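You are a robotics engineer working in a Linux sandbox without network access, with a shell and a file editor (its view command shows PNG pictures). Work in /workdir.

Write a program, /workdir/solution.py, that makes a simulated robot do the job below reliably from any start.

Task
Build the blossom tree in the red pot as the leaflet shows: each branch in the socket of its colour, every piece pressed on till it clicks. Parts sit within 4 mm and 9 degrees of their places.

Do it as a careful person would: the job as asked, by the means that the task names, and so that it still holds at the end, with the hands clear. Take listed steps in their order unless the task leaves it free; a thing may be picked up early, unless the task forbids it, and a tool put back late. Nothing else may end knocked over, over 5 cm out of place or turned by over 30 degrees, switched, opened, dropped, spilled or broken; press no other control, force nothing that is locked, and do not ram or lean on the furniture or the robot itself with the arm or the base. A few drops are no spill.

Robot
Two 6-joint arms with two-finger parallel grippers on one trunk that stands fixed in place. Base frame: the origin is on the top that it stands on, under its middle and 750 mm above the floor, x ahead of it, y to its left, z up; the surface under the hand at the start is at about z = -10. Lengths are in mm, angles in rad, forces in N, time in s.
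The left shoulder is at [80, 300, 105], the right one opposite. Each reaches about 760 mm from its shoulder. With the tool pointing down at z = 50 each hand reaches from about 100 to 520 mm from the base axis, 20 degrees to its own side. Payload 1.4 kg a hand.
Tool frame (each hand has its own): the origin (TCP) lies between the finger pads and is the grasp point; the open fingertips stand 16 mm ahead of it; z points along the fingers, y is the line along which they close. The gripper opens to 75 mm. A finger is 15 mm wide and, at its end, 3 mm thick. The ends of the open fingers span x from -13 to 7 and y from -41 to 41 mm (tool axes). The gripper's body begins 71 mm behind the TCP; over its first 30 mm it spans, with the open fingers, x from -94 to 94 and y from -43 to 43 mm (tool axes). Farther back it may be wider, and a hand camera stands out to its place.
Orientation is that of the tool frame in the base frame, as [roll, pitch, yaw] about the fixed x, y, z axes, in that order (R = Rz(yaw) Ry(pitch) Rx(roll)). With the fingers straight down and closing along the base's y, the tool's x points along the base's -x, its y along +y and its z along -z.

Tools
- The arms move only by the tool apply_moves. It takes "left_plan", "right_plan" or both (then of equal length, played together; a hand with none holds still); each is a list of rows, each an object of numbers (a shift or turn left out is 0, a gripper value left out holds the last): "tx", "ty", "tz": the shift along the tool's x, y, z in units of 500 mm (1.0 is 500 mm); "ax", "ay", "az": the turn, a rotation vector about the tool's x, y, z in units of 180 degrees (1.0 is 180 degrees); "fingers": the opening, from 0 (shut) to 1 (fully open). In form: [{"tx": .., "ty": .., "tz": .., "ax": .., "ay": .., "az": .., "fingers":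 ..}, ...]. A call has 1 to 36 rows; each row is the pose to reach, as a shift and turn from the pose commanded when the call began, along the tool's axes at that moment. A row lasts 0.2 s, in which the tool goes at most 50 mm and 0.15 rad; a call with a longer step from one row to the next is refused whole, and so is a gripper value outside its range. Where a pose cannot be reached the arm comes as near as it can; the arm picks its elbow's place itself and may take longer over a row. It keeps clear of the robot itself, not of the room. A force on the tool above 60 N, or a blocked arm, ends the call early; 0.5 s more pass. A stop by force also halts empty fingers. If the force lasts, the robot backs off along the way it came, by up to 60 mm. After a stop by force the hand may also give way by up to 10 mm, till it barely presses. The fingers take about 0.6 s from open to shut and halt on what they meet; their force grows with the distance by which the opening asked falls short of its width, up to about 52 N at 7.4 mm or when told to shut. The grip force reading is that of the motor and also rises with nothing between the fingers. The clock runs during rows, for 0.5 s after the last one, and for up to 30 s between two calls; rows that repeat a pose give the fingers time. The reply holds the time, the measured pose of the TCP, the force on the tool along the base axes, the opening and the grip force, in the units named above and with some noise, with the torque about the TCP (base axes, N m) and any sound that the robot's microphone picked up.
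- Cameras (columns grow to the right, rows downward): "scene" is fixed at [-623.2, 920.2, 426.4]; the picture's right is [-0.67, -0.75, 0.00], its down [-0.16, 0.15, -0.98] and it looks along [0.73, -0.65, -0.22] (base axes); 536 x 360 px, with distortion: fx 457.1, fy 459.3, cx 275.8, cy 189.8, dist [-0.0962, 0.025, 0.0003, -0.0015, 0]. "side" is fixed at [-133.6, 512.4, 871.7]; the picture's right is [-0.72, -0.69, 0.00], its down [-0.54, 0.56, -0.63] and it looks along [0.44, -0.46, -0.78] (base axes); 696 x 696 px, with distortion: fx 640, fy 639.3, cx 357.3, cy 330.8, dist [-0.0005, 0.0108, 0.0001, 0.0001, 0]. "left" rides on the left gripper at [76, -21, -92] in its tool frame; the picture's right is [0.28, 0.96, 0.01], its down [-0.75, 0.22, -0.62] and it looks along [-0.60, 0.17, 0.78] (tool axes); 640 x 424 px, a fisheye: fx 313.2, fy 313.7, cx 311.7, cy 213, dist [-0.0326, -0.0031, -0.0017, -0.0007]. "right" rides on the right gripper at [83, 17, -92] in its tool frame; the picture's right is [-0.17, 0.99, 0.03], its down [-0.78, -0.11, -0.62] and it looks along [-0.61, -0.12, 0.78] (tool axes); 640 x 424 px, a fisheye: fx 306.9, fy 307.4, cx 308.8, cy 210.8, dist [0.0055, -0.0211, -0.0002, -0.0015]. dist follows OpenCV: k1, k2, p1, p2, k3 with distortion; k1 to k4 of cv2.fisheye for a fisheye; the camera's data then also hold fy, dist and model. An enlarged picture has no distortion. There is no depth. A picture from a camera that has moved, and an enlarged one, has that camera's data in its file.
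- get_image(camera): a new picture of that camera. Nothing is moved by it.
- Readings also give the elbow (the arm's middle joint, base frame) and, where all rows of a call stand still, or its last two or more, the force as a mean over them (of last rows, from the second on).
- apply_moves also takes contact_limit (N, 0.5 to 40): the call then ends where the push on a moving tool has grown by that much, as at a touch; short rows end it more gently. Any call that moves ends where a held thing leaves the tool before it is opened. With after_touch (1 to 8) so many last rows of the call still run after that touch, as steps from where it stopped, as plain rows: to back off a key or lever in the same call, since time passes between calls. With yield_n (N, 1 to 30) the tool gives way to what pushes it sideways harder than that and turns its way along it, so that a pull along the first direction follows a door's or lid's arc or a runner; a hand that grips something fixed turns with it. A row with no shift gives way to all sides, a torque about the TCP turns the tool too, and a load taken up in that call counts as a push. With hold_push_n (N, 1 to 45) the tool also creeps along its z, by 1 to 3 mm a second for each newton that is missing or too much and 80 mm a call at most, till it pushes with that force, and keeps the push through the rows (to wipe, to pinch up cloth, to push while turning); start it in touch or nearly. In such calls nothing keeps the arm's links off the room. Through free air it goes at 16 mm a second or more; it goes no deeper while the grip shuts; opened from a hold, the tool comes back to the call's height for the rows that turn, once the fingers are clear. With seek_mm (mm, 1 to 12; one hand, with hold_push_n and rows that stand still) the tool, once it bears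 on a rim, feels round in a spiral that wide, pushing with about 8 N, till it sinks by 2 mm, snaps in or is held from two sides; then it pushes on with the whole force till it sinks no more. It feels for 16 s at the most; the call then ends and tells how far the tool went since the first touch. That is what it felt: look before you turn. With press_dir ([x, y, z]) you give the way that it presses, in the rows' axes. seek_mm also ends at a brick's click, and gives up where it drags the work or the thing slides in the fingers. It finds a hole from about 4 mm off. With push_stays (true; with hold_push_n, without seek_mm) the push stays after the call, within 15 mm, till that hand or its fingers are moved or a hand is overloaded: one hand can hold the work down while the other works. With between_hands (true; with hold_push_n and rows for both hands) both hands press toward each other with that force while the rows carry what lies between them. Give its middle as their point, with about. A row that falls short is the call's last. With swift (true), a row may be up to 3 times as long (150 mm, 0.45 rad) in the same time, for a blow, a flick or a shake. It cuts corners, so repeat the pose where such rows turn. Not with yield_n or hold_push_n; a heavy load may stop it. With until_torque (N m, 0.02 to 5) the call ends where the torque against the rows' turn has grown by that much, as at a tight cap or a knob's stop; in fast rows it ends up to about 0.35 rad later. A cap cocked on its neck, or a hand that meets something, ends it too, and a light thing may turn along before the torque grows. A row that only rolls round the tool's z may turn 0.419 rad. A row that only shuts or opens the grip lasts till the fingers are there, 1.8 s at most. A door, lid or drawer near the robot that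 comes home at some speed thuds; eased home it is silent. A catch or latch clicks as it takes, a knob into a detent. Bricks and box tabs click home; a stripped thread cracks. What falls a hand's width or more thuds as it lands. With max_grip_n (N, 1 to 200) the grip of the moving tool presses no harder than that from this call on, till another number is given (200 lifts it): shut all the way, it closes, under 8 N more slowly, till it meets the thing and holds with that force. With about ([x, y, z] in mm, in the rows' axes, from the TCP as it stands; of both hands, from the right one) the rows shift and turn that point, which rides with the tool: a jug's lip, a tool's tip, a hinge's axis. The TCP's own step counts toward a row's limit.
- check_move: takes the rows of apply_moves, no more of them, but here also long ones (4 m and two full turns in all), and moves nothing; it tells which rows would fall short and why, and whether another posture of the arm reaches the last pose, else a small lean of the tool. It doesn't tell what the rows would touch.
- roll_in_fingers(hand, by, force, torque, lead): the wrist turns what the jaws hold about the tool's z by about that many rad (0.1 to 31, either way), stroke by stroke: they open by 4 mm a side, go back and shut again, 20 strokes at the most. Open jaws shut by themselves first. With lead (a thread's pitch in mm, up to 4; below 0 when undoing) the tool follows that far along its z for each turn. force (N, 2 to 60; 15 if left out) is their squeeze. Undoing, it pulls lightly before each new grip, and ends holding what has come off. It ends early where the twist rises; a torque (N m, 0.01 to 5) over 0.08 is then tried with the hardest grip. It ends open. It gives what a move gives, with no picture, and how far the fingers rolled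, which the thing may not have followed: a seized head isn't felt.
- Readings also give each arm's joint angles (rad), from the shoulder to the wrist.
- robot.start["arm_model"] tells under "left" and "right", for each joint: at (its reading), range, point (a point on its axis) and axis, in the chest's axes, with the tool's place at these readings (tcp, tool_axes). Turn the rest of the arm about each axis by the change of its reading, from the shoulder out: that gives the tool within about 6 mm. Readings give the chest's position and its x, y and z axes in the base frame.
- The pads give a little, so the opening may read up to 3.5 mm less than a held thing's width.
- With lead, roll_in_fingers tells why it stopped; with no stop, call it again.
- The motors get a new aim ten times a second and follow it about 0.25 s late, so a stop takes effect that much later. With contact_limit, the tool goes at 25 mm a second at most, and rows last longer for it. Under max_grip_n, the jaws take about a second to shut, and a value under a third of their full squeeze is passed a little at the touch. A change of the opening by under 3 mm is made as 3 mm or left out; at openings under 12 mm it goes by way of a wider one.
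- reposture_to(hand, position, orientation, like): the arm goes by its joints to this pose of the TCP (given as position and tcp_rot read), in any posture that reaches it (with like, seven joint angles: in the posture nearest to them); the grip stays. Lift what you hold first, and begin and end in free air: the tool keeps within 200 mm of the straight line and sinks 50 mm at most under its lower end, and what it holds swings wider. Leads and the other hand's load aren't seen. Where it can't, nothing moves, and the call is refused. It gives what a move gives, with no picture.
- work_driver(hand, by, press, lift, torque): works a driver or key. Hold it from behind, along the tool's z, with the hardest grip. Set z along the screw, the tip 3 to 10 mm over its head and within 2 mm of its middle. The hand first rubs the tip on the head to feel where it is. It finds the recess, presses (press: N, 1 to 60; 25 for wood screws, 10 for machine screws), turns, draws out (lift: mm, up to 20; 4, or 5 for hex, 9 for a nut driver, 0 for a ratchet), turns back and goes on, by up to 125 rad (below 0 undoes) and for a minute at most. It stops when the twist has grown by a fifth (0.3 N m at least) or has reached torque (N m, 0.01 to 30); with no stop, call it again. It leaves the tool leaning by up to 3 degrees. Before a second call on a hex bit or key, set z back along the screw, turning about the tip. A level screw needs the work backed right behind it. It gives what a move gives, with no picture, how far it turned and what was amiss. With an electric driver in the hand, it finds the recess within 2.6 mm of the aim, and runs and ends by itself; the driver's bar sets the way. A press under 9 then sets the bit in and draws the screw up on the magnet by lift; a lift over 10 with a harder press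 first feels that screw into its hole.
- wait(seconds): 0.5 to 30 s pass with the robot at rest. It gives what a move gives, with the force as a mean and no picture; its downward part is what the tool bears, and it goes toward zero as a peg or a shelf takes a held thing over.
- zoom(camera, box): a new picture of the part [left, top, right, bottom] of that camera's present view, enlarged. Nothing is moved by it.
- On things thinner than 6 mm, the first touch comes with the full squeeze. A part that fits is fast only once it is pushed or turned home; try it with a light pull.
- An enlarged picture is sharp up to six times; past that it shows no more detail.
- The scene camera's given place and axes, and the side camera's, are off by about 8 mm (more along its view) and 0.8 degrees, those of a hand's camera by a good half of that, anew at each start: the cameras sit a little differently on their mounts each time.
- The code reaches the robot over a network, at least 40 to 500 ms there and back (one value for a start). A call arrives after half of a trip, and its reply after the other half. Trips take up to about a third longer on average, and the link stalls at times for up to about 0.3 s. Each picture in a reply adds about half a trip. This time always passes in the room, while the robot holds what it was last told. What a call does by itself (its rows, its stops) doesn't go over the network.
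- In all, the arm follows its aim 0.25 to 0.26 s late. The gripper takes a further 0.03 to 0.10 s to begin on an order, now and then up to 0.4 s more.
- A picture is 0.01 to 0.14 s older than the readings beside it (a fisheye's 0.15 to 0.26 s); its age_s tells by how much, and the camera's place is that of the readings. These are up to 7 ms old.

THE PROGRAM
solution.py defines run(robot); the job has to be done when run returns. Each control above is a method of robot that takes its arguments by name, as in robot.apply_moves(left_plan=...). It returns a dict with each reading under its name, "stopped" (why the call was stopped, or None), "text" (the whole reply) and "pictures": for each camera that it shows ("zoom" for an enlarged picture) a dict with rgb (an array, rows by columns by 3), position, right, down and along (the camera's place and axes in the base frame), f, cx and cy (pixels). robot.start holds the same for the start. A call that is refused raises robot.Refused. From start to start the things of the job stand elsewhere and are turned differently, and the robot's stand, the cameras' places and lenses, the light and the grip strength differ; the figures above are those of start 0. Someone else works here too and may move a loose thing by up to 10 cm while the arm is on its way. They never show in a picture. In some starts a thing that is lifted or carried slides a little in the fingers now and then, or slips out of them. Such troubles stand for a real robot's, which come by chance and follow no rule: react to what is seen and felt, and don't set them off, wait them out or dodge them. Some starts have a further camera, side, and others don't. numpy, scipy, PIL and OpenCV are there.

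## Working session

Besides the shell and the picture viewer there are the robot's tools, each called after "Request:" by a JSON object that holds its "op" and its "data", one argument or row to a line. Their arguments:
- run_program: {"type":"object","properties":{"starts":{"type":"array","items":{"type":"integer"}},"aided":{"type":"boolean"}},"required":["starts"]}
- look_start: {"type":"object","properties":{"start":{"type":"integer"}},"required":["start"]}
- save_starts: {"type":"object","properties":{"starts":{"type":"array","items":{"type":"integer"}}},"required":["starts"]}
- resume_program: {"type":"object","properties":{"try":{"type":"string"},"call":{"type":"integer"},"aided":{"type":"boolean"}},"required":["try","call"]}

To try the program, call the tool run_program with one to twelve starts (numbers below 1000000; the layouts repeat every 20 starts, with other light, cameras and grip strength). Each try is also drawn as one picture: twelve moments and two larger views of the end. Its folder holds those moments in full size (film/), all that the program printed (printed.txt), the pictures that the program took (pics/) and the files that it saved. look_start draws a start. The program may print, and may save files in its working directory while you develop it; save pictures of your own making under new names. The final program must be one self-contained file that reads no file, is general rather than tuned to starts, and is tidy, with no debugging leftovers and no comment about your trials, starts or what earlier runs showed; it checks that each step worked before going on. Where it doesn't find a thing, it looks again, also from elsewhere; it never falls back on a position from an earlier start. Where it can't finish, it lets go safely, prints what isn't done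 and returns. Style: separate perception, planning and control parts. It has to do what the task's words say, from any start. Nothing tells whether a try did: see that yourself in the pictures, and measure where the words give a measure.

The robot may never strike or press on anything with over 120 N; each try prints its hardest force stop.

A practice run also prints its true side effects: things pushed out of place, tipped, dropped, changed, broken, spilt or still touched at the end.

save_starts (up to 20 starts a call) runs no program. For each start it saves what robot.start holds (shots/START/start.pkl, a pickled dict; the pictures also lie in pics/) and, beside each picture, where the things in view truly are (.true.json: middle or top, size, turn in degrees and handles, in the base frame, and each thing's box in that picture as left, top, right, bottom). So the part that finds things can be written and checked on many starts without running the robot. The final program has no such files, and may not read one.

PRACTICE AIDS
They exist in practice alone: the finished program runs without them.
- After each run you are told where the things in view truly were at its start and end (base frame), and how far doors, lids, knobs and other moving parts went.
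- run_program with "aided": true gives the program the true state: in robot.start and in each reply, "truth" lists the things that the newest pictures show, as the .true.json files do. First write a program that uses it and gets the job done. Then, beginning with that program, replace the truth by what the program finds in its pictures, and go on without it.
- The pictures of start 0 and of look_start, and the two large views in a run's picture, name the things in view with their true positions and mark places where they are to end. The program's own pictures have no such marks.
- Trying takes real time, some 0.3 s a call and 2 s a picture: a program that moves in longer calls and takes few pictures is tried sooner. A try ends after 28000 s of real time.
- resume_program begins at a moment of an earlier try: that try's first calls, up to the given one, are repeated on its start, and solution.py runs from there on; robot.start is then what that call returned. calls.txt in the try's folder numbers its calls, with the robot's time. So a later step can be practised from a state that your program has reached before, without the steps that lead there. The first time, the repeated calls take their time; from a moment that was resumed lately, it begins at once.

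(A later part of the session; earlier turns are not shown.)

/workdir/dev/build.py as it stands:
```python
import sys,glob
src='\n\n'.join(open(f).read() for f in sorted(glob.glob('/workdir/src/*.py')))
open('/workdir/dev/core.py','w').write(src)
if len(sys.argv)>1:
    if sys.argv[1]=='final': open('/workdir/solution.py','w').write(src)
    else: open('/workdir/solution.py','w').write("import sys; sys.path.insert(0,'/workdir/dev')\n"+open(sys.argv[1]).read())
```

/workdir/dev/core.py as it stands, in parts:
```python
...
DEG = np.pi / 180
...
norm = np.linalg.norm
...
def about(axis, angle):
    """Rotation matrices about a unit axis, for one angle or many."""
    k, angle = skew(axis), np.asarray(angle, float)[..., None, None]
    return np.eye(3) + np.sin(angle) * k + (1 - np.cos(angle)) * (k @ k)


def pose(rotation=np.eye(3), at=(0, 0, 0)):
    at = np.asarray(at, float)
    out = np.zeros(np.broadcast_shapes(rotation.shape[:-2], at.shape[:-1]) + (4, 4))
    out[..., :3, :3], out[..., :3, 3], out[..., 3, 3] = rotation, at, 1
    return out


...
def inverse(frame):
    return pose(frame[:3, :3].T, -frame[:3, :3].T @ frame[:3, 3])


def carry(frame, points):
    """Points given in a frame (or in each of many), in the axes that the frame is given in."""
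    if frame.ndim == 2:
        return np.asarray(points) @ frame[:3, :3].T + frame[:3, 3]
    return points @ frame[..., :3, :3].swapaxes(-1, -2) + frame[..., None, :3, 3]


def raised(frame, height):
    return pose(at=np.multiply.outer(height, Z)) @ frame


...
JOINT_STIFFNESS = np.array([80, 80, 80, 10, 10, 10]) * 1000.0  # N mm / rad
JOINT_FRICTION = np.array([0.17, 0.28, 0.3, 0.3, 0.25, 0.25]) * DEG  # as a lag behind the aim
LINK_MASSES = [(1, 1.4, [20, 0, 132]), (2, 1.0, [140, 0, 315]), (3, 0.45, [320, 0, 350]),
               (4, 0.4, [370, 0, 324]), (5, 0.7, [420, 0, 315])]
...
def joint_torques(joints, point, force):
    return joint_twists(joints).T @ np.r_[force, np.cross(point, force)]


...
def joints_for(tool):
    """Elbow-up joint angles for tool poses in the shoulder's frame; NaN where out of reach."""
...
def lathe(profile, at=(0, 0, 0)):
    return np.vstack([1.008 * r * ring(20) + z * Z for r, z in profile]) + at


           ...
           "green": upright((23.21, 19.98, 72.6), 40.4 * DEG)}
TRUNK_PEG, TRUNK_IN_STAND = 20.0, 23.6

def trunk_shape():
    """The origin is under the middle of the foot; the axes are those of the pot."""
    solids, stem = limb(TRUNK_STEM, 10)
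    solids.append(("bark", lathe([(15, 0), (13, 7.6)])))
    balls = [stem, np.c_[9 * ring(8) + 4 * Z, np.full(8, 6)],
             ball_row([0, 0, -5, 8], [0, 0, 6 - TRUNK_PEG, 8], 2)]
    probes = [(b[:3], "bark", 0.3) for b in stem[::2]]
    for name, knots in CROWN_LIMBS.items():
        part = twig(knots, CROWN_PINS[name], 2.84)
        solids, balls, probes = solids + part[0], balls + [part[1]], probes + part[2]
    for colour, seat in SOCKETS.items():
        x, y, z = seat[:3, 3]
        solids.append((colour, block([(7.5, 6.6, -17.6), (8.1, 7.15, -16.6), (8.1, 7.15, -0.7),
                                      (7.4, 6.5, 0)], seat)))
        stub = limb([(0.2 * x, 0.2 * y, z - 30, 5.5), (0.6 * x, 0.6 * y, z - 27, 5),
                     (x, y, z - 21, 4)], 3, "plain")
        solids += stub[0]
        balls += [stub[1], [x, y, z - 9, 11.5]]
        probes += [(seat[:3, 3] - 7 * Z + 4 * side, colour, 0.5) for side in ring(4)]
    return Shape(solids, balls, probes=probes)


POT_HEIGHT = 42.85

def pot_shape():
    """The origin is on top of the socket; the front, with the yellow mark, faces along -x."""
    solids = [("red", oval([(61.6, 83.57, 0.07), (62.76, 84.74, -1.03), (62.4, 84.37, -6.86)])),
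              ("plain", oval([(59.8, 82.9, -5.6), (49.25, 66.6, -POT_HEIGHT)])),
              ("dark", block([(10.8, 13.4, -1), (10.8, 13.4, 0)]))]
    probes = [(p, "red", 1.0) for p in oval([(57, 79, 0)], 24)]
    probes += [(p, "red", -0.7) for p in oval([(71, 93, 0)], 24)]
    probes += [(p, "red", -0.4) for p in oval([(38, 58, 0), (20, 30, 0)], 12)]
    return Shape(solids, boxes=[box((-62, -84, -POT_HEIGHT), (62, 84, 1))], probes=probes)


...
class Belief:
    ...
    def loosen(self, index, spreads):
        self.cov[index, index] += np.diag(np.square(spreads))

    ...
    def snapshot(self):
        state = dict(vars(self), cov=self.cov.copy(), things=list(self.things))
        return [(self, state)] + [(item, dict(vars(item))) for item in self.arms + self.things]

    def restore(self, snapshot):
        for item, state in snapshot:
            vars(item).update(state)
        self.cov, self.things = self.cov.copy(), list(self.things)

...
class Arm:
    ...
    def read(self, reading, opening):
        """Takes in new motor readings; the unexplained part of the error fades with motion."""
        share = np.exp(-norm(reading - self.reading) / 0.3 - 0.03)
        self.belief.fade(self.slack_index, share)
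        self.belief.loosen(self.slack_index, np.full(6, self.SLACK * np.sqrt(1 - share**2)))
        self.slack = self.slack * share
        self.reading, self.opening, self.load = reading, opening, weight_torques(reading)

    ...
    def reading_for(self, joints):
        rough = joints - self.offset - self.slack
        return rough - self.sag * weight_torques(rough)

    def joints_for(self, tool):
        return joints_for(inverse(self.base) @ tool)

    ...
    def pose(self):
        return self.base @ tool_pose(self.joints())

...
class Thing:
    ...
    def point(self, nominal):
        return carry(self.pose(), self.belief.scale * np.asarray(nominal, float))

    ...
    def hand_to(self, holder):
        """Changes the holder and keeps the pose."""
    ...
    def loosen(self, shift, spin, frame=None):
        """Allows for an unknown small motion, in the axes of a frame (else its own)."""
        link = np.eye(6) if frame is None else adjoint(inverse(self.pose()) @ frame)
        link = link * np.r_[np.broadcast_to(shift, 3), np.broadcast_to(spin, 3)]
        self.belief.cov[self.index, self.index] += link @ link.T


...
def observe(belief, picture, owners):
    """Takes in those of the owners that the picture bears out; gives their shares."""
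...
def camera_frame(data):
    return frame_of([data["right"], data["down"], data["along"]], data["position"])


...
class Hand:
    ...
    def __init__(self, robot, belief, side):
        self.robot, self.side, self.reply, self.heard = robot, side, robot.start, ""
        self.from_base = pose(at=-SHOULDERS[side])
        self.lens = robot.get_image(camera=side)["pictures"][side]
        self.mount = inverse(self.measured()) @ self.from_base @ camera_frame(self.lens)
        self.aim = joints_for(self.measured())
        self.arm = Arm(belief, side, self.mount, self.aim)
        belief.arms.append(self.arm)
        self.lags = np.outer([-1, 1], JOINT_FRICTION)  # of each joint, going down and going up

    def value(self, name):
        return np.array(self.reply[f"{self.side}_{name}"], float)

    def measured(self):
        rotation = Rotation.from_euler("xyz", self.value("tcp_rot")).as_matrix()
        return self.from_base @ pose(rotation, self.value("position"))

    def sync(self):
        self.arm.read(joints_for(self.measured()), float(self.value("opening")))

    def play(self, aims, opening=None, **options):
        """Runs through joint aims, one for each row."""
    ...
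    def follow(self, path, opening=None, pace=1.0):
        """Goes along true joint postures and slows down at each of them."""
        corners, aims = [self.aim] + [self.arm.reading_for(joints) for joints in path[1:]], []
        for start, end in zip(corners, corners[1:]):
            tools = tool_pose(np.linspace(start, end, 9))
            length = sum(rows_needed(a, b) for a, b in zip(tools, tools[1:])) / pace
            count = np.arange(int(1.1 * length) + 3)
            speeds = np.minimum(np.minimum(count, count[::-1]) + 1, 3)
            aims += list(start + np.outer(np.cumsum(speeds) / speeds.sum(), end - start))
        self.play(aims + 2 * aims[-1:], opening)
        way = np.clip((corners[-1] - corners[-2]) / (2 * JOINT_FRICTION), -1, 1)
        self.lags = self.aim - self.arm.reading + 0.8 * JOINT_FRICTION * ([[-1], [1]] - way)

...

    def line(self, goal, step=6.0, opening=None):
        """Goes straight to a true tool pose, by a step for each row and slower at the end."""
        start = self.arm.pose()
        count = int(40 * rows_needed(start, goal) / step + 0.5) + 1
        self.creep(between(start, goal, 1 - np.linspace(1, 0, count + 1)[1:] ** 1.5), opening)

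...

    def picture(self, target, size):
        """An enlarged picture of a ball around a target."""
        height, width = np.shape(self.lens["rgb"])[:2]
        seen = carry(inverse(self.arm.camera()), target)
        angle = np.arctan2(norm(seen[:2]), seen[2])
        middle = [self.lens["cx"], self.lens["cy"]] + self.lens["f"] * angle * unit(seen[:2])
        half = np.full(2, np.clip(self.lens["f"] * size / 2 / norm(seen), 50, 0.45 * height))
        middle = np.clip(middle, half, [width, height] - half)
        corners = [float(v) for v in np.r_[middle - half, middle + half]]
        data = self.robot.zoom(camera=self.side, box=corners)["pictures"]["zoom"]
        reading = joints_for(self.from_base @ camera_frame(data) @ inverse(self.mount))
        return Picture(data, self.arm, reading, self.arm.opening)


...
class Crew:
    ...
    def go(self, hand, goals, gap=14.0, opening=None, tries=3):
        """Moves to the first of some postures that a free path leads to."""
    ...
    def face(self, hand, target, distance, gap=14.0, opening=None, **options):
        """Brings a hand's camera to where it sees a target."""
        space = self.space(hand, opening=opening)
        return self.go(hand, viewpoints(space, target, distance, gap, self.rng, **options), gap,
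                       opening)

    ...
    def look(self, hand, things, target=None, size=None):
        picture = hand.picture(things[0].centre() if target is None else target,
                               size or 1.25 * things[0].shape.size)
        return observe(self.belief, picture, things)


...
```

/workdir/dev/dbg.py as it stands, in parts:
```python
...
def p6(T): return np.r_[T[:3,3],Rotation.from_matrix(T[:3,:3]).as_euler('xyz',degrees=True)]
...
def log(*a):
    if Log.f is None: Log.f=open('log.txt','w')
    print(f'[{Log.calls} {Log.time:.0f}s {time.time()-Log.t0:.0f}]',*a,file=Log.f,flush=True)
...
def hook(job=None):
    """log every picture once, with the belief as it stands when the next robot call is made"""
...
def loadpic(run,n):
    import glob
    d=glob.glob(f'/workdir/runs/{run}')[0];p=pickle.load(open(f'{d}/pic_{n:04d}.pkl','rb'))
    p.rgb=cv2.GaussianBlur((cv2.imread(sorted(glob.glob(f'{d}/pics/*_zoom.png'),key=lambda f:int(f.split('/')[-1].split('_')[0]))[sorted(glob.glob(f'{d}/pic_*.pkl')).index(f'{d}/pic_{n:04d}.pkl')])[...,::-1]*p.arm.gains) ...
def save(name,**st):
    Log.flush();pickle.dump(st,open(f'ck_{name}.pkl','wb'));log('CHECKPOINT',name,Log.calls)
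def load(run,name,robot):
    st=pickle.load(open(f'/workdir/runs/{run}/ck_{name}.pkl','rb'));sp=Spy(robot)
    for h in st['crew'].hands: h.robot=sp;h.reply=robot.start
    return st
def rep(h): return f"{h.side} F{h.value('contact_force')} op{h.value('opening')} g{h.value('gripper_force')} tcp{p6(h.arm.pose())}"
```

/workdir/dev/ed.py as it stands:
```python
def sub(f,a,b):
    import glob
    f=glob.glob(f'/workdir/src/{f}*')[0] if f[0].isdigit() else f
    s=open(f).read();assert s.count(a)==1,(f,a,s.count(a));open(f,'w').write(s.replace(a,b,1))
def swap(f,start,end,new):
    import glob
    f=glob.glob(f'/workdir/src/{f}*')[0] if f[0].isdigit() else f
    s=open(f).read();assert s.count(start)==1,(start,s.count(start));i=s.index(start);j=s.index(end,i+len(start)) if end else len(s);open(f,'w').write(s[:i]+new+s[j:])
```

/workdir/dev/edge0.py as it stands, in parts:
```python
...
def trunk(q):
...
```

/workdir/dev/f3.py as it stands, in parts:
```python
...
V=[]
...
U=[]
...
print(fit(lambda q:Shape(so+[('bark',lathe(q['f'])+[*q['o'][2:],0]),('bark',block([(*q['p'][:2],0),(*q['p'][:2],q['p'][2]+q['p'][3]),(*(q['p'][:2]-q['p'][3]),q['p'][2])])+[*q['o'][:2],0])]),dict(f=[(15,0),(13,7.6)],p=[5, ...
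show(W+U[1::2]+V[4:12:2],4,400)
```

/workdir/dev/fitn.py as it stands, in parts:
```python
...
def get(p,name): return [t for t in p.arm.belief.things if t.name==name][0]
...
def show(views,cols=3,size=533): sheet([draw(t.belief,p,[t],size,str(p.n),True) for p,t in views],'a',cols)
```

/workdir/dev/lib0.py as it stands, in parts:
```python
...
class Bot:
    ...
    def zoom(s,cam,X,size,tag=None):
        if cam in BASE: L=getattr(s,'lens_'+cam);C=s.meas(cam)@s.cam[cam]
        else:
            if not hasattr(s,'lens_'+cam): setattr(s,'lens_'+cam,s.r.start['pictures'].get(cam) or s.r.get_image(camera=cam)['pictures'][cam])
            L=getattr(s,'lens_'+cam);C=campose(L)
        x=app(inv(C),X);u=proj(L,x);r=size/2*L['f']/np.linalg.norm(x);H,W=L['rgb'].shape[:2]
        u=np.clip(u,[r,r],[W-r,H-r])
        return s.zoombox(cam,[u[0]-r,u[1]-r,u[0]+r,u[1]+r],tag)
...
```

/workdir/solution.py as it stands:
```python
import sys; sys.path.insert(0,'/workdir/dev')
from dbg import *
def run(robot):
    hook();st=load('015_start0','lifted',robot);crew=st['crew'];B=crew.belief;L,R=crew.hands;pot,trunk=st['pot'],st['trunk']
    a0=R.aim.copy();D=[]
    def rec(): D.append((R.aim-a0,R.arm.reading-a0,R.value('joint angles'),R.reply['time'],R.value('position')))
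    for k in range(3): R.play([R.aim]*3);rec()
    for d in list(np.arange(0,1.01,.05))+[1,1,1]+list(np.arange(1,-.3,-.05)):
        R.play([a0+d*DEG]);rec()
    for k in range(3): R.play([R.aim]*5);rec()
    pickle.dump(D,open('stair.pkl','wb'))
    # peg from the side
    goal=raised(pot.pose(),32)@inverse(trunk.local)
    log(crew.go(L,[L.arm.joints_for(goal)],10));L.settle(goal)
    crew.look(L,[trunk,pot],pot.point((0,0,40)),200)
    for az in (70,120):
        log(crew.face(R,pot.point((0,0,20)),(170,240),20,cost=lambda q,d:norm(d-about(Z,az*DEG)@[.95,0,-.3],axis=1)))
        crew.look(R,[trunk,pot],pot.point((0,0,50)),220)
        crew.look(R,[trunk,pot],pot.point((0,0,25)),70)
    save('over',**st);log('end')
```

View /workdir/view/a.png

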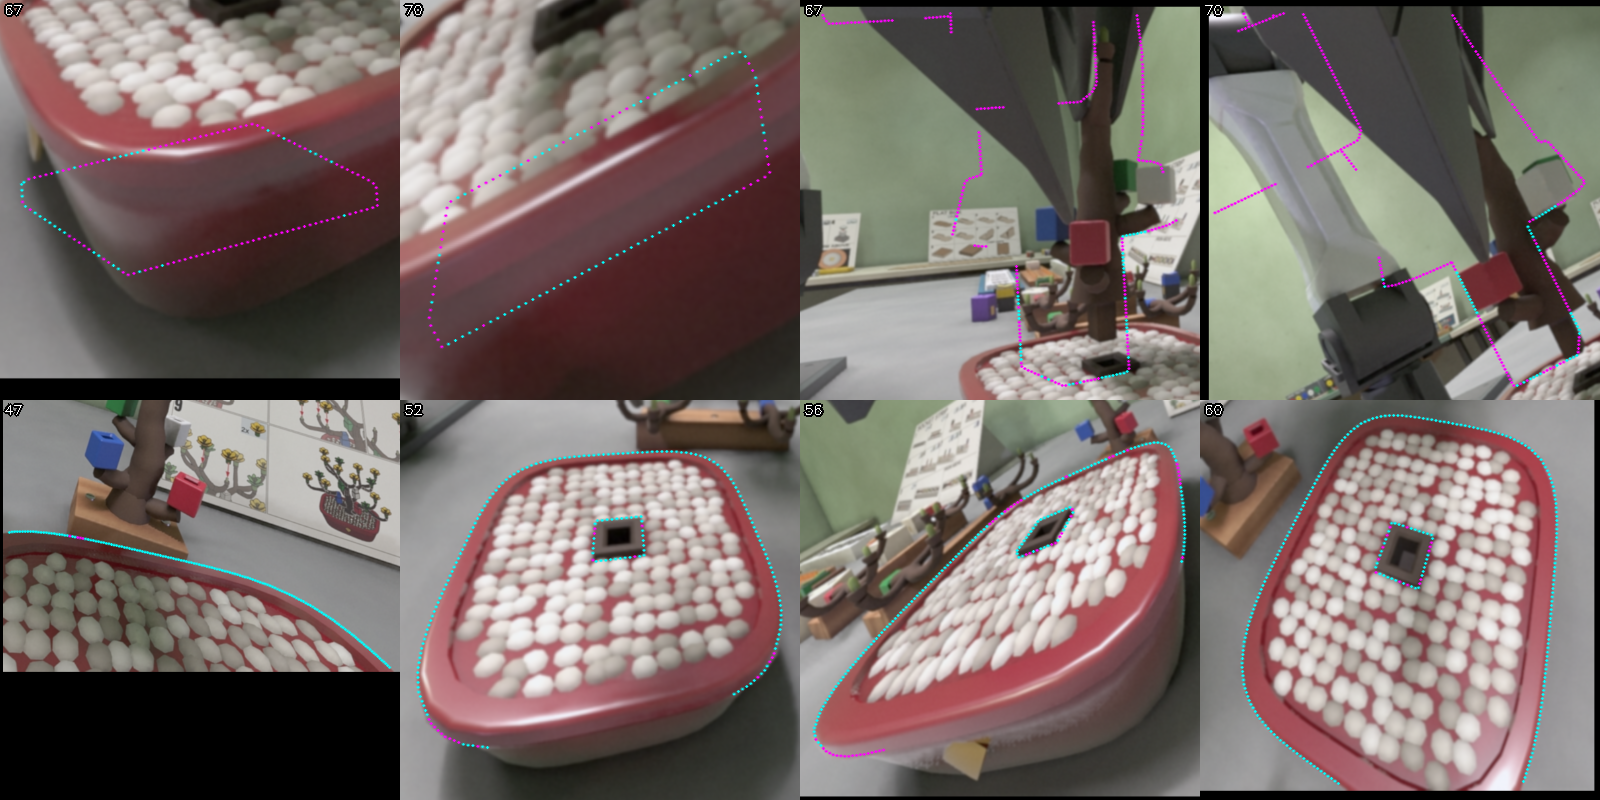

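```bash
cd /workdir/dev; rm -f ../view/a.png; ls ../runs/016_start0/pics | tail -8; python3 - <<'E'
from ed import *
sub('dbg.py',"[sorted(glob.glob(f'{d}/pic_*.pkl')).index(f'{d}/pic_{n:04d}.pkl')]","[sorted(glob.glob(f'{d}/pic_*.pkl')).index(f'{d}/pic_{n:04d}.pkl')-len(glob.glob(f'{d}/pic_*.pkl'))]")
sub('f3.py',"show(W+U[1::2]+V[4:12:2],4,400)","show(W+U[1::2],4,400)")
E
python3 f3.py | sed 's/.*| \(.*|\)/\1/'
```

```text
188_zoom.json
188_zoom.png
189_zoom.json
189_zoom.png
192_zoom.json
192_zoom.png
193_zoom.json
193_zoom.png
0.5 4053 med 0.15 <1px 0.90 | 
view mean [-0.26 -0.04  1.31  0.06 -0.2   0.18] sd [0.9  0.28 0.42 0.19 0.84 0.46]
{'rim': array([[61.97, 83.57, -1.12],
       [62.92, 84.74, -2.48],
       [62.32, 84.59, -7.73]]), 's': array([10.44, 12.5 , -3.68, -0.36])}
0.3 265 med 0.23 <1px 0.74 | 
view mean [ 0.37  0.54  1.85 -0.13 -0.05  0.  ] sd [0.19 0.11 0.1  0.33 0.02 0.03]
{'s': array([10.4 , 11.94, -4.01, -0.43])}
0.3 962 med 0.33 <1px 0.79 | 
view mean [-0.86 -0.42 -0.08  0.18  0.67 -0.22] sd [0.68 0.85 0.77 0.2  0.24 0.46]
{'f': array([[14.92,  0.22],
       [13.21,  7.6 ]]), 'p': array([  4.94,   6.31, -19.67,   1.16]), 'o': array([-0.42, -0.01, -0.34,  0.08])}
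```

View /workdir/view/a.png

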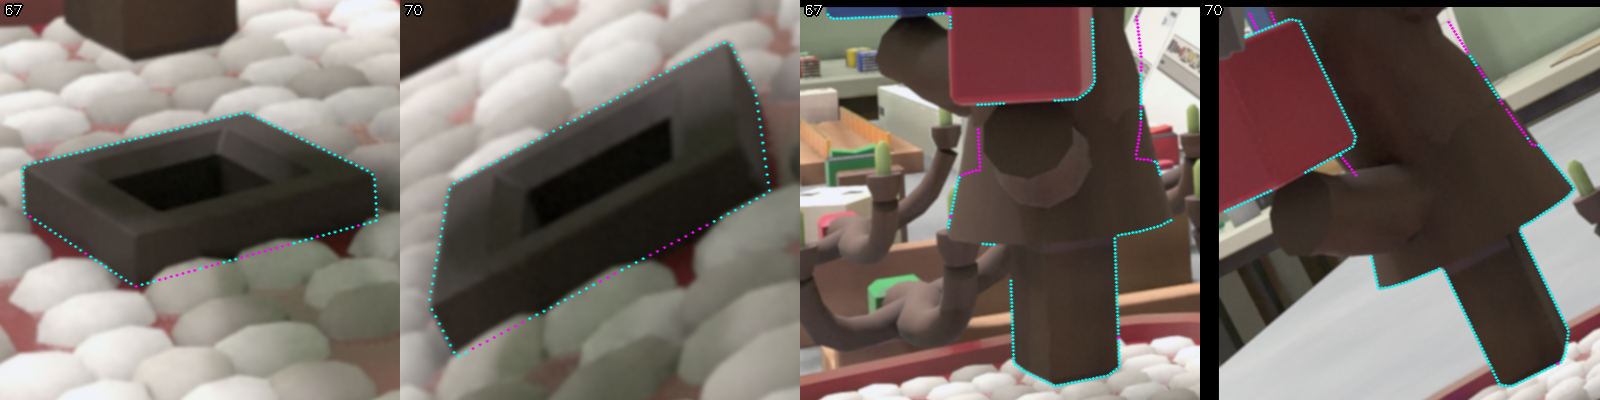

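```bash
cd /workdir/dev; cat > p1.py <<'E'
from ed import *
sub('20','lathe([(15, 0), (13, 7.6)])','lathe([(15, 0), (11.2, 16)], -0.3 * X)')
sub('20','TRUNK_PEG, TRUNK_IN_STAND = 20.0','TRUNK_PEG, TRUNK_IN_STAND = 19.8')
sub('20','POT_HEIGHT = 42.85','POT_HEIGHT = 44.4')
sub('20','(61.6, 83.57, 0.07), (62.76, 84.74, -1.03), (62.4, 84.37, -6.86)','(62, 83.6, -1.2), (62.9, 84.74, -2.55), (62.3, 84.6, -7.8)')
sub('20','(59.8, 82.9, -5.6)','(59.8, 82.9, -6.6)')
sub('20','[(10.8, 13.4, -1), (10.8, 13.4, 0)]','[(10.4, 12.3, -3.8), (10.4, 12.3, -0.4), (10, 11.9, 0)]')
E
python3 p1.py; cat > e2.py <<'E'
from dbg import *
def run(robot):
    hook();st=load('015_start0','lifted',robot);crew=st['crew'];B=crew.belief;L,R=crew.hands;pot,trunk=st['pot'],st['trunk']
    a0=R.aim.copy();D=[]
    def rec():
        p=robot.zoom(camera='right',box=[210,10,410,210])['pictures']['zoom']
        D.append((R.aim-a0,R.arm.reading-a0,R.value('joint angles'),p))
    for d in list(np.arange(0,.81,.05))+list(np.arange(.7,-.1,-.1)):
        R.play([a0+d*DEG*np.array([1,0,0,0,0,0])]*2);rec()
    pickle.dump(D,open('stair.pkl','wb'))
E
python3 build.py e2.py
```

```text
(no output)
```

Request:
{"op": "resume_program", "data": {
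  "try": "015_start0",
  "call": 93
}}

```text
start 0: the program ran to its end; ended at 210 s after 50 calls; force stops 0; side effects: bt trunk is still touched; picture: runs/017_start0/film.png
truly, at the start (base frame, mm): tree trunk middle [414.0, 143.0, 73.0], turned -88.0 degrees; red banded branch middle [276.0, 419.0, 30.0], turned -60.0 degrees; blue banded branch middle [373.0, 289.0, 30.0], turned 67.0 degrees; white banded branch middle [369.0, 429.0, 30.0], turned -136.0 degrees; green banded branch middle [280.0, 294.0, 30.0], turned 140.0 degrees; yellow blossom middle [305.0, -120.0, 11.0], turned -82.0 degrees; yellow blossom middle [405.0, -253.0, 11.0], turned -94.0 degrees; yellow blossom middle [298.0, -240.0, 11.0], turned -99.0 degrees; yellow blossom middle [371.0, -357.0, 11.0], turned -71.0 degrees; green leaf sprig middle [280.0, -304.0, 11.0], turned -97.0 degrees; yellow blossom middle [414.0, -118.0, 11.0], turned -102.0 degrees; yellow blossom middle [305.0, -185.0, 11.0], turned -88.0 degrees; green leaf sprig middle [330.0, -307.0, 11.0], turned -79.0 degrees; yellow blossom middle [342.0, -247.0, 11.0], turned -94.0 degrees; yellow blossom middle [426.0, -294.0, 11.0], turned -78.0 degrees; green leaf sprig middle [352.0, -183.0, 11.0], turned -91.0 degrees
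truly, at the end (base frame, mm): tree trunk middle [413.0, 142.0, 114.0], turned -88.0 degrees; red banded branch middle [276.0, 419.0, 30.0], turned -60.0 degrees; blue banded branch middle [373.0, 289.0, 30.0], turned 67.0 degrees; white banded branch middle [369.0, 429.0, 30.0], turned -136.0 degrees; green banded branch middle [280.0, 294.0, 30.0], turned 140.0 degrees; yellow blossom middle [305.0, -120.0, 11.0], turned -82.0 degrees; yellow blossom middle [405.0, -253.0, 11.0], turned -94.0 degrees; yellow blossom middle [298.0, -240.0, 11.0], turned -99.0 degrees; yellow blossom middle [371.0, -357.0, 11.0], turned -71.0 degrees; green leaf sprig middle [280.0, -304.0, 11.0], turned -97.0 degrees; yellow blossom middle [414.0, -118.0, 11.0], turned -102.0 degrees; yellow blossom middle [305.0, -185.0, 11.0], turned -88.0 degrees; green leaf sprig middle [330.0, -307.0, 11.0], turned -79.0 degrees; yellow blossom middle [342.0, -247.0, 11.0], turned -94.0 degrees; yellow blossom middle [426.0, -294.0, 11.0], turned -78.0 degrees; green leaf sprig middle [352.0, -183.0, 11.0], turned -91.0 degrees
```

```bash
cd /workdir/dev; python3 - <<E
from dbg import *
D=pickle.load(open('../runs/017_start0/stair.pkl','rb'))
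g=lambda p:cv2.cvtColor(p['rgb'],cv2.COLOR_RGB2GRAY)
p0=D[0][3];m=np.zeros((640,640),np.uint8);m[:430]=1;pts=cv2.goodFeaturesToTrack(g(p0),200,.02,8,mask=m);c=np.median(pts[:,0],0)
C0=camera_frame(p0);d=C0[:3,:3]@np.r_[(c-[p0['cx'],p0['cy']])/p0['f'],1];P=C0[:3,3]+d*(36-C0[2,3])/d[2];k=norm(P-C0[:3,3])/p0['f']
for a,r,j,p in D:
    q=cv2.calcOpticalFlowPyrLK(g(p0),g(p),pts,None)[0];s=carry(inverse(camera_frame(p)),P)
    print('%5.2f'%(a[0]/DEG),(r-D[0][1])/DEG,'seen mm',k*np.median((q-pts)[:,0],0),'pred',k*(s[:2]/s[2]*p['f']+[p['cx'],p['cy']]-c),(j-D[0][2])/DEG)
E
```

```text
 0.00 [0. 0. 0. 0. 0. 0.] seen mm [0. 0.] pred [0. 0.] [0. 0. 0. 0. 0. 0. 0.]
 0.05 [0. 0. 0. 0. 0. 0.] seen mm [-0.    0.12] pred [0. 0.] [0. 0. 0. 0. 0. 0. 0.]
 0.10 [0. 0. 0. 0. 0. 0.] seen mm [-0.   -1.49] pred [0. 0.] [0. 0. 0. 0. 0. 0. 0.]
 0.15 [0. 0. 0. 0. 0. 0.] seen mm [ 0.18 -6.78] pred [0. 0.] [0. 0. 0. 0. 0. 0. 0.]
 0.20 [ 0.25 -0.    0.07 -0.07  0.07  0.26] seen mm [0.03 0.25] pred [0.18 1.42] [0.23 0.   0.   0.   0.   0.   0.23]
 0.25 [ 0.25 -0.    0.07 -0.07  0.07  0.26] seen mm [ 0.03 -2.5 ] pred [0.18 1.42] [0.23 0.   0.   0.   0.   0.   0.23]
 0.30 [ 0.25 -0.    0.07 -0.07  0.07  0.26] seen mm [ 0.26 -9.34] pred [0.18 1.42] [0.23 0.   0.   0.   0.   0.   0.23]
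 0.35 [ 0.25 -0.    0.07 -0.07  0.07  0.26] seen mm [  0.38 -18.54] pred [0.18 1.42] [0.23 0.   0.   0.   0.   0.   0.23]
 0.40 [ 0.64 -0.03  0.05 -0.03  0.01  0.65] seen mm [ 0.07 -1.35] pred [0.2 2.6] [0.52 0.   0.   0.   0.   0.   0.52]
 0.45 [ 0.64 -0.03  0.05 -0.03  0.01  0.65] seen mm [0.07 1.86] pred [0.2 2.6] [0.52 0.   0.   0.   0.   0.   0.52]
 0.50 [ 0.64 -0.03  0.05 -0.03  0.01  0.65] seen mm [0.06 1.36] pred [0.2 2.6] [0.52 0.   0.   0.   0.   0.   0.52]
 0.55 [ 0.64 -0.03  0.05 -0.03  0.01  0.65] seen mm [ 0.07 -1.46] pred [0.2 2.6] [0.52 0.   0.   0.   0.   0.   0.52]
 0.60 [ 0.67 -0.04  0.05 -0.03  0.    0.68] seen mm [0.07 2.04] pred [0.2  2.86] [0.63 0.   0.   0.   0.   0.   0.63]
 0.65 [ 0.67 -0.02  0.06 -0.05  0.03  0.51] seen mm [0.08 2.58] pred [0.37 2.96] [0.63 0.   0.   0.   0.   0.   0.4 ]
 0.70 [ 0.67 -0.02  0.06 -0.05  0.03  0.51] seen mm [ 0.1  -1.17] pred [0.37 2.96] [0.63 0.   0.   0.   0.   0.   0.4 ]
 0.75 [ 0.93 -0.02  0.04 -0.03  0.03  0.54] seen mm [ 0.34 -3.01] pred [0.68 3.96] [0.8 0.  0.  0.  0.  0.  0.4]
 0.80 [ 0.93 -0.02  0.04 -0.03  0.03  0.54] seen mm [-0.13  1.12] pred [0.68 3.96] [0.8 0.  0.  0.  0.  0.  0.4]
 0.70 [ 0.83 -0.03  0.07 -0.05  0.02  0.55] seen mm [ 0.17 -0.19] pred [0.68 3.5 ] [0.69 0.   0.   0.   0.   0.   0.4 ]
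 0.60 [ 0.83 -0.03  0.07 -0.05  0.02  0.55] seen mm [0.16 3.61] pred [0.68 3.5 ] [0.69 0.   0.   0.   0.   0.   0.4 ]
 0.50 [ 0.61  0.01  0.04 -0.06  0.05  0.39] seen mm [ 0.18 -0.19] pred [0.39 2.97] [0.63 0.   0.   0.   0.   0.   0.4 ]
 0.40 [ 0.65  0.    0.04 -0.06  0.04  0.43] seen mm [ 0.17 -0.05] pred [0.39 2.97] [0.63 0.   0.   0.   0.   0.   0.4 ]
 0.30 [ 0.65  0.    0.04 -0.06  0.04  0.43] seen mm [ 0.18 -0.21] pred [0.39 2.97] [0.63 0.   0.   0.   0.   0.   0.4 ]
 0.20 [ 0.51  0.03  0.02 -0.06  0.07  0.3 ] seen mm [ 0.3  -2.99] pred [0.35 2.51] [ 0.52  0.    0.    0.   -0.11  0.    0.29]
 0.10 [ 0.52  0.    0.04 -0.06  0.03  0.54] seen mm [-0.34  1.07] pred [0.26 2.24] [ 0.52  0.    0.    0.   -0.11  0.    0.52]
 0.00 [ 0.52  0.    0.04 -0.06  0.03  0.54] seen mm [0.15 1.87] pred [0.26 2.24] [ 0.52  0.    0.    0.   -0.11  0.    0.52]
```

```bash
cd /workdir/dev; python3 - <<E
from dbg import *
D=pickle.load(open('../runs/017_start0/stair.pkl','rb'))
g=lambda p:cv2.cvtColor(p['rgb'],cv2.COLOR_RGB2GRAY).astype(np.float32)
p0=D[0][3];x0,x1,y0,y1=100,540,200,430;c=np.array([320,315.])
C0=camera_frame(p0);d=C0[:3,:3]@np.r_[(c-[p0['cx'],p0['cy']])/p0['f'],1];P=C0[:3,3]+d*(0-C0[2,3])/d[2];k=norm(P-C0[:3,3])/p0['f']
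cv2.imwrite('../view/a.png',np.hstack([cv2.resize(D[i][3]['rgb'][...,::-1],(320,320)) for i in (0,16)]))
E
```

```text
(no output)
```

View /workdir/view/a.png

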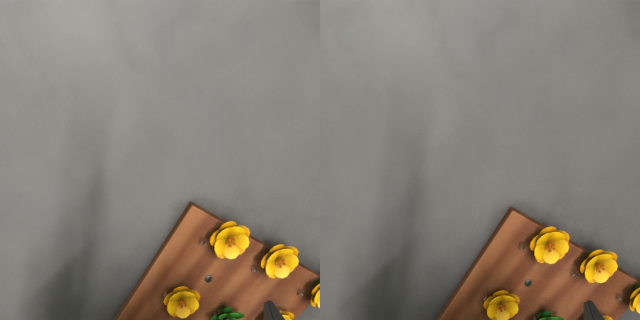

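```bash
cd /workdir/dev; python3 - <<E
from dbg import *
D=pickle.load(open('../runs/017_start0/stair.pkl','rb'))
g=lambda p:cv2.cvtColor(p['rgb'],cv2.COLOR_RGB2GRAY)
p0=D[0][3];m=np.zeros((640,640),np.uint8);m[420:550,400:600]=1;pts=cv2.goodFeaturesToTrack(g(p0),30,.1,8,mask=m);c=np.median(pts[:,0],0)
C0=camera_frame(p0);d=C0[:3,:3]@np.r_[(c-[p0['cx'],p0['cy']])/p0['f'],1];P=C0[:3,3]+d*(20-C0[2,3])/d[2];k=norm(P-C0[:3,3])/p0['f']
for a,r,j,p in D:
    q=cv2.calcOpticalFlowPyrLK(g(p0),g(p),pts,None)[0];s=carry(inverse(camera_frame(p)),P)
    print('%5.2f'%(a[0]/DEG),'seen mm',k*np.median((q-pts)[:,0],0),'pred',k*(s[:2]/s[2]*p['f']+[p['cx'],p['cy']]-c))
E
```

```text
 0.00 seen mm [0. 0.] pred [0. 0.]
 0.05 seen mm [ 0.   -0.01] pred [0. 0.]
 0.10 seen mm [-0.01  0.02] pred [0. 0.]
 0.15 seen mm [-0.01  0.05] pred [0. 0.]
 0.20 seen mm [-0.09  1.11] pred [0.08 1.41]
 0.25 seen mm [-0.11  1.14] pred [0.08 1.41]
 0.30 seen mm [-0.1   1.18] pred [0.08 1.41]
 0.35 seen mm [-0.09  1.21] pred [0.08 1.41]
 0.40 seen mm [-0.14  2.27] pred [0.01 2.51]
 0.45 seen mm [-0.15  2.25] pred [0.01 2.51]
 0.50 seen mm [-0.15  2.25] pred [0.01 2.51]
 0.55 seen mm [-0.13  2.3 ] pred [0.01 2.51]
 0.60 seen mm [-0.15  2.47] pred [-0.    2.75]
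 0.65 seen mm [-0.19  2.61] pred [-0.02  3.01]
 0.70 seen mm [-0.25  2.71] pred [-0.02  3.01]
 0.75 seen mm [-0.34  3.93] pred [0.04 4.07]
 0.80 seen mm [-0.38  3.9 ] pred [0.04 4.07]
 0.70 seen mm [-0.44  3.97] pred [0.13 3.62]
 0.60 seen mm [-0.38  3.85] pred [0.13 3.62]
 0.50 seen mm [-0.45  3.97] pred [0.01 3.03]
 0.40 seen mm [-0.43  3.97] pred [0.01 3.03]
 0.30 seen mm [-0.45  3.97] pred [0.01 3.03]
 0.20 seen mm [-0.47  3.79] pred [0.02 2.6 ]
 0.10 seen mm [-0.33  3.64] pred [0.12 2.17]
 0.00 seen mm [-0.3   3.59] pred [0.12 2.17]
```

```bash
cd /workdir/dev; cat > f4.py <<'E'
from fitn import *
st=pickle.load(open('../runs/015_start0/ck_wood.pkl','rb'));B=st['crew'].belief;prev={}
for f in sorted(glob.glob('../runs/015_start0/pic_*.pkl')):
    n=int(f[-8:-4]);p=loadpic('015_start0',n);a=[a for a in B.arms if a.side==p.arm.side][0];p.arm=a
    d=p.reading-prev.get(a.side,p.reading);prev[a.side]=p.reading
    if n<16 or 60<n<70 or n>89: continue
    b=B.snapshot();a.read(p.reading,p.opening);B.loosen(a.slack_index,np.array([.3,.05,.05,.2,.2,.3])*DEG)
    s=observe(B,p,B.things);print(n,a.side,np.sign(d).astype(int),a.slack/DEG,a.load[3:],len(s));B.restore(b)
E
python3 f4.py
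```

```text
16 left [-1 -1 -1 -1  1  1] [ 0.13 -0.   -0.05 -0.06 -0.02  0.04] [ 0.38 -0.   -0.  ] 4
18 left [ 1  1  1 -1  1 -1] [-0.01 -0.02 -0.04 -0.02 -0.08  0.05] [ 0.32 -0.04 -0.  ] 4
20 left [ 1 -1  1 -1 -1  1] [ 0.03  0.02 -0.02 -0.06 -0.11  0.1 ] [0.54 0.2  0.02] 4
22 left [ 1 -1  1 -1 -1 -1] [-0.06  0.1   0.04 -0.1  -0.1  -0.02] [0.72 0.25 0.03] 4
24 left [-1  1 -1  1  1 -1] [ 0.37  0.11  0.07 -0.09 -0.13  0.16] [0.42 0.19 0.01] 6
26 left [-1 -1  1 -1  1  1] [ 0.22  0.04  0.05  0.08 -0.07 -0.09] [ 0.91 -0.24  0.02] 5
28 left [ 1  1 -1  1 -1 -1] [ 0.05 -0.01 -0.06  0.03 -0.02  0.21] [ 0.33 -0.17  0.  ] 6
31 left [ 1 -1 -1  1 -1  1] [ 0.26 -0.01 -0.04 -0.1   0.05  0.02] [ 0.38 -0.01 -0.  ] 4
33 left [ 1  1  1 -1 -1  1] [ 0.06  0.03 -0.03 -0.06 -0.18  0.19] [ 0.36 -0.   -0.  ] 6
35 left [ 1  1  1 -1  1 -1] [-0.12  0.08  0.05 -0.01  0.04 -0.08] [ 0.36 -0.   -0.  ] 4
37 left [-1 -1  1  1 -1 -1] [ 0.27  0.06  0.05 -0.07  0.02  0.03] [0.42 0.08 0.01] 6
39 left [ 1  1 -1 -1  1  1] [-0.07  0.01 -0.05 -0.04 -0.05 -0.04] [-0.08 -0.32 -0.02] 3
41 left [ 1  1 -1  1 -1 -1] [ 0.06  0.   -0.   -0.03  0.    0.08] [ 0.08  0.2  -0.  ] 4
43 left [ 1 -1  1 -1  1 -1] [-0.02  0.    0.05  0.08 -0.07  0.1 ] [0.85 0.03 0.03] 3
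45 left [-1 -1  1  1 -1  1] [ 0.21 -0.02  0.02 -0.18  0.09  0.1 ] [1.12 0.12 0.04] 4
47 left [-1  1 -1 -1  1  1] [-0.09  0.01  0.   -0.06 -0.05 -0.06] [ 1.37 -0.08  0.01] 2
50 right [ 1  1 -1 -1  1 -1] [-0.1   0.02  0.01  0.01 -0.05  0.05] [ 0.98 -0.21 -0.01] 6
52 right [ 1  1  1 -1 -1 -1] [-0.06 -0.02 -0.02  0.01 -0.01  0.03] [ 0.96 -0.15  0.01] 6
54 right [-1 -1  1 -1  1  1] [ 0.12  0.02  0.02  0.02  0.06 -0.06] [ 1.28 -0.16  0.01] 6
56 right [ 1  1  1 -1 -1  1] [-0.08  0.    0.01 -0.06  0.02 -0.01] [ 1.5   0.03 -0.03] 6
58 right [ 1  1 -1  1 -1  1] [-0.01 -0.   -0.   -0.04 -0.03  0.01] [ 1.17  0.09 -0.03] 4
60 right [-1  1 -1  1  1  1] [ 0.1   0.01  0.01 -0.01  0.04 -0.05] [ 0.51  0.08 -0.02] 3
77 left [ 1  1 -1  1 -1  1] [ 0.04  0.01 -0.02 -0.17 -0.06  0.19] [ 0.39  0.13 -0.  ] 2
83 left [-1 -1  1 -1  1 -1] [ 0.19  0.   -0.04 -0.19 -0.07  0.15] [ 0.39  0.12 -0.  ] 2
89 left [-1 -1  1 -1  1 -1] [ 0.11 -0.01 -0.04 -0.19 -0.06  0.15] [ 0.4   0.12 -0.  ] 2
```

```bash
cd /workdir/dev; cat > p1.py <<'E'
from ed import *
sub('10','''JOINT_FRICTION = np.array([0.17, 0.28, 0.3, 0.3, 0.25, 0.25]) * DEG  # as a lag behind the aim
''','''JOINT_FRICTION = np.array([0.24, 0.3, 0.2, 0.15, 0.15, 0.15]) * DEG  # as a lag behind the aim
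SWING_BACKLASH = 0.12 * DEG
''')
sub('50','''        self.lags = np.outer([-1, 1], JOINT_FRICTION)  # of each joint, going down and going up
''','''        self.swing = self.aim[0]  # of the first link, beyond the backlash
        self.drag, self.bias = np.zeros((2, 6))  # the way that friction acts; the rest of the lag
''')
sub('50','''    def sync(self):
        self.arm.read(joints_for(self.measured()), float(self.value("opening")))
''','''    def reading_of(self, tool):
        joints = joints_for(tool)
        self.swing = np.clip(self.swing, joints[0] - SWING_BACKLASH, joints[0] + SWING_BACKLASH)
        return np.r_[self.swing, joints[1:]]

    def sync(self):
        self.arm.read(self.reading_of(self.measured()), float(self.value("opening")))
''')
sub('50','reading = joints_for(self.from_base','reading = self.reading_of(self.from_base')
swap('50','        way = np.clip((corners','    def line','''        self.drag = np.clip(self.drag + (corners[-1] - corners[-2]) / JOINT_FRICTION, -1, 1)
        self.bias = 0.6 * (self.aim - self.arm.reading - self.drag * JOINT_FRICTION)

    def creep(self, tools, opening=None):
        """Goes through true tool poses, aiming past each by the lag that friction causes."""
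        arm, aims, last = self.arm, [], self.arm.reading
        for joints in arm.joints_for(tools):
            wanted = arm.reading_for(joints)
            self.drag = np.clip(self.drag + np.nan_to_num(wanted - last) / (0.12 * DEG), -1, 1)
            aims.append(wanted + self.bias + self.drag * JOINT_FRICTION)
            last = wanted
        self.play(aims + aims[-1:], opening)
        self.bias = self.bias + 0.5 * np.clip(last - arm.reading, -0.25 * DEG, 0.25 * DEG)

''')
sub('50','''    def picture(self''','''    def strain(self, point, force):
        """How far past the joints the aims have to lie for a force at a point."""
        base = inverse(self.arm.base)
        torques = joint_torques(self.arm.joints(), carry(base, point), base[:3, :3] @ force)
        return torques / JOINT_STIFFNESS

    def picture(self''')
sub('dbg.py',"h.reply=robot.start","h.reply=robot.start;h.__dict__.setdefault('swing',h.arm.reading[0]);h.__dict__.setdefault('drag',np.zeros(6));h.__dict__.setdefault('bias',np.zeros(6))")
E
python3 p1.py; cat > e2.py <<'E'
from dbg import *
def run(robot):
    hook();st=load('015_start0','lifted',robot);crew=st['crew'];B=crew.belief;L,R=crew.hands;pot,trunk=st['pot'],st['trunk']
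    pot.shape=pot_shape();trunk.shape=trunk_shape();pot.local=raised(pot.local,1.4)
    goal=lambda h:raised(pot.pose(),h)@inverse(trunk.local)
    rel=lambda:p6(inverse(pot.pose())@trunk.pose())
    log(crew.go(L,[L.arm.joints_for(goal(30))],10))
    log(crew.face(R,pot.point((0,0,20)),(190,260),20,cost=lambda q,d:norm(d-about(Z,50*DEG)@[.8,0,-.6],axis=1)))
    trunk.loosen(.7,1.5*DEG,L.arm.pose())
    crew.look(L,[trunk,pot],pot.point((0,0,40)),200);log(rel())
    crew.look(R,[trunk,pot],pot.point((0,0,40)),240);log(rel())
    for i in range(4): L.line(goal(23));log(rel())
    crew.look(R,[trunk,pot],pot.point((0,0,40)),240);log(rel())
    for h in (19,15,11,7,4,1):
        L.line(goal(h),2);log(h,rel(),rep(L))
    a=L.aim.copy();s=L.strain(trunk.point((0,0,0)),-Z)
    for f in range(3,43,3):
        L.play([a+s*(f-1.5),a+s*f,a+s*f]);log(f,rel(),rep(L))
        if 'click' in L.reply['text']: log(L.reply['text']);break
    L.play([a+s*x for x in np.linspace(f,0,4)]);log(rel(),rep(L))
    trunk.loosen(1.5,2*DEG,L.arm.pose());pot.loosen([2,2,0],[0,0,DEG])
    crew.look(R,[trunk,pot],pot.point((0,0,40)),240);log(rel(),p6(pot.pose()))
    R.picture(pot.point((0,0,5)),60)
    trunk.hand_to(pot);L.play([L.aim]*2,30);L.line(L.arm.pose()@pose(at=(0,0,-60)),10)
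    trunk.loosen(.5,DEG);crew.look(L,[trunk,pot],pot.point((0,0,40)),200);log(rel())
    crew.look(R,[trunk,pot],pot.point((0,0,40)),240);log(rel(),p6(pot.pose()))
    save('planted',**st);log('end')
E
python3 build.py e2.py
```

```text
(no output)
```

Request:
{"op": "resume_program", "data": {
  "try": "015_start0",
  "call": 93
}}

```text
start 0: the program ran to its end; ended at 223 s after 36 calls; force stops 0; side effects: the hand isn't clear of bt trunk; picture: runs/018_start0/film.png
truly, at the start (base frame, mm): tree trunk middle [414.0, 143.0, 73.0], turned -88.0 degrees; red banded branch middle [276.0, 419.0, 30.0], turned -60.0 degrees; blue banded branch middle [373.0, 289.0, 30.0], turned 67.0 degrees; white banded branch middle [369.0, 429.0, 30.0], turned -136.0 degrees; green banded branch middle [280.0, 294.0, 30.0], turned 140.0 degrees; yellow blossom middle [305.0, -120.0, 11.0], turned -82.0 degrees; yellow blossom middle [405.0, -253.0, 11.0], turned -94.0 degrees; yellow blossom middle [298.0, -240.0, 11.0], turned -99.0 degrees; yellow blossom middle [371.0, -357.0, 11.0], turned -71.0 degrees; green leaf sprig middle [280.0, -304.0, 11.0], turned -97.0 degrees; yellow blossom middle [414.0, -118.0, 11.0], turned -102.0 degrees; yellow blossom middle [305.0, -185.0, 11.0], turned -88.0 degrees; green leaf sprig middle [330.0, -307.0, 11.0], turned -79.0 degrees; yellow blossom middle [342.0, -247.0, 11.0], turned -94.0 degrees; yellow blossom middle [426.0, -294.0, 11.0], turned -78.0 degrees; green leaf sprig middle [352.0, -183.0, 11.0], turned -91.0 degrees
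truly, at the end (base frame, mm): tree trunk middle [287.0, 131.0, 94.0], turned -80.0 degrees; red banded branch middle [276.0, 419.0, 30.0], turned -60.0 degrees; blue banded branch middle [373.0, 289.0, 30.0], turned 67.0 degrees; white banded branch middle [369.0, 429.0, 30.0], turned -136.0 degrees; green banded branch middle [280.0, 294.0, 30.0], turned 140.0 degrees; yellow blossom middle [305.0, -120.0, 11.0], turned -82.0 degrees; yellow blossom middle [405.0, -253.0, 11.0], turned -94.0 degrees; yellow blossom middle [298.0, -240.0, 11.0], turned -99.0 degrees; yellow blossom middle [371.0, -357.0, 11.0], turned -71.0 degrees; green leaf sprig middle [280.0, -304.0, 11.0], turned -97.0 degrees; yellow blossom middle [414.0, -118.0, 11.0], turned -102.0 degrees; yellow blossom middle [305.0, -185.0, 11.0], turned -88.0 degrees; green leaf sprig middle [330.0, -307.0, 11.0], turned -79.0 degrees; yellow blossom middle [342.0, -247.0, 11.0], turned -94.0 degrees; yellow blossom middle [426.0, -294.0, 11.0], turned -78.0 degrees; green leaf sprig middle [352.0, -183.0, 11.0], turned -91.0 degrees
```

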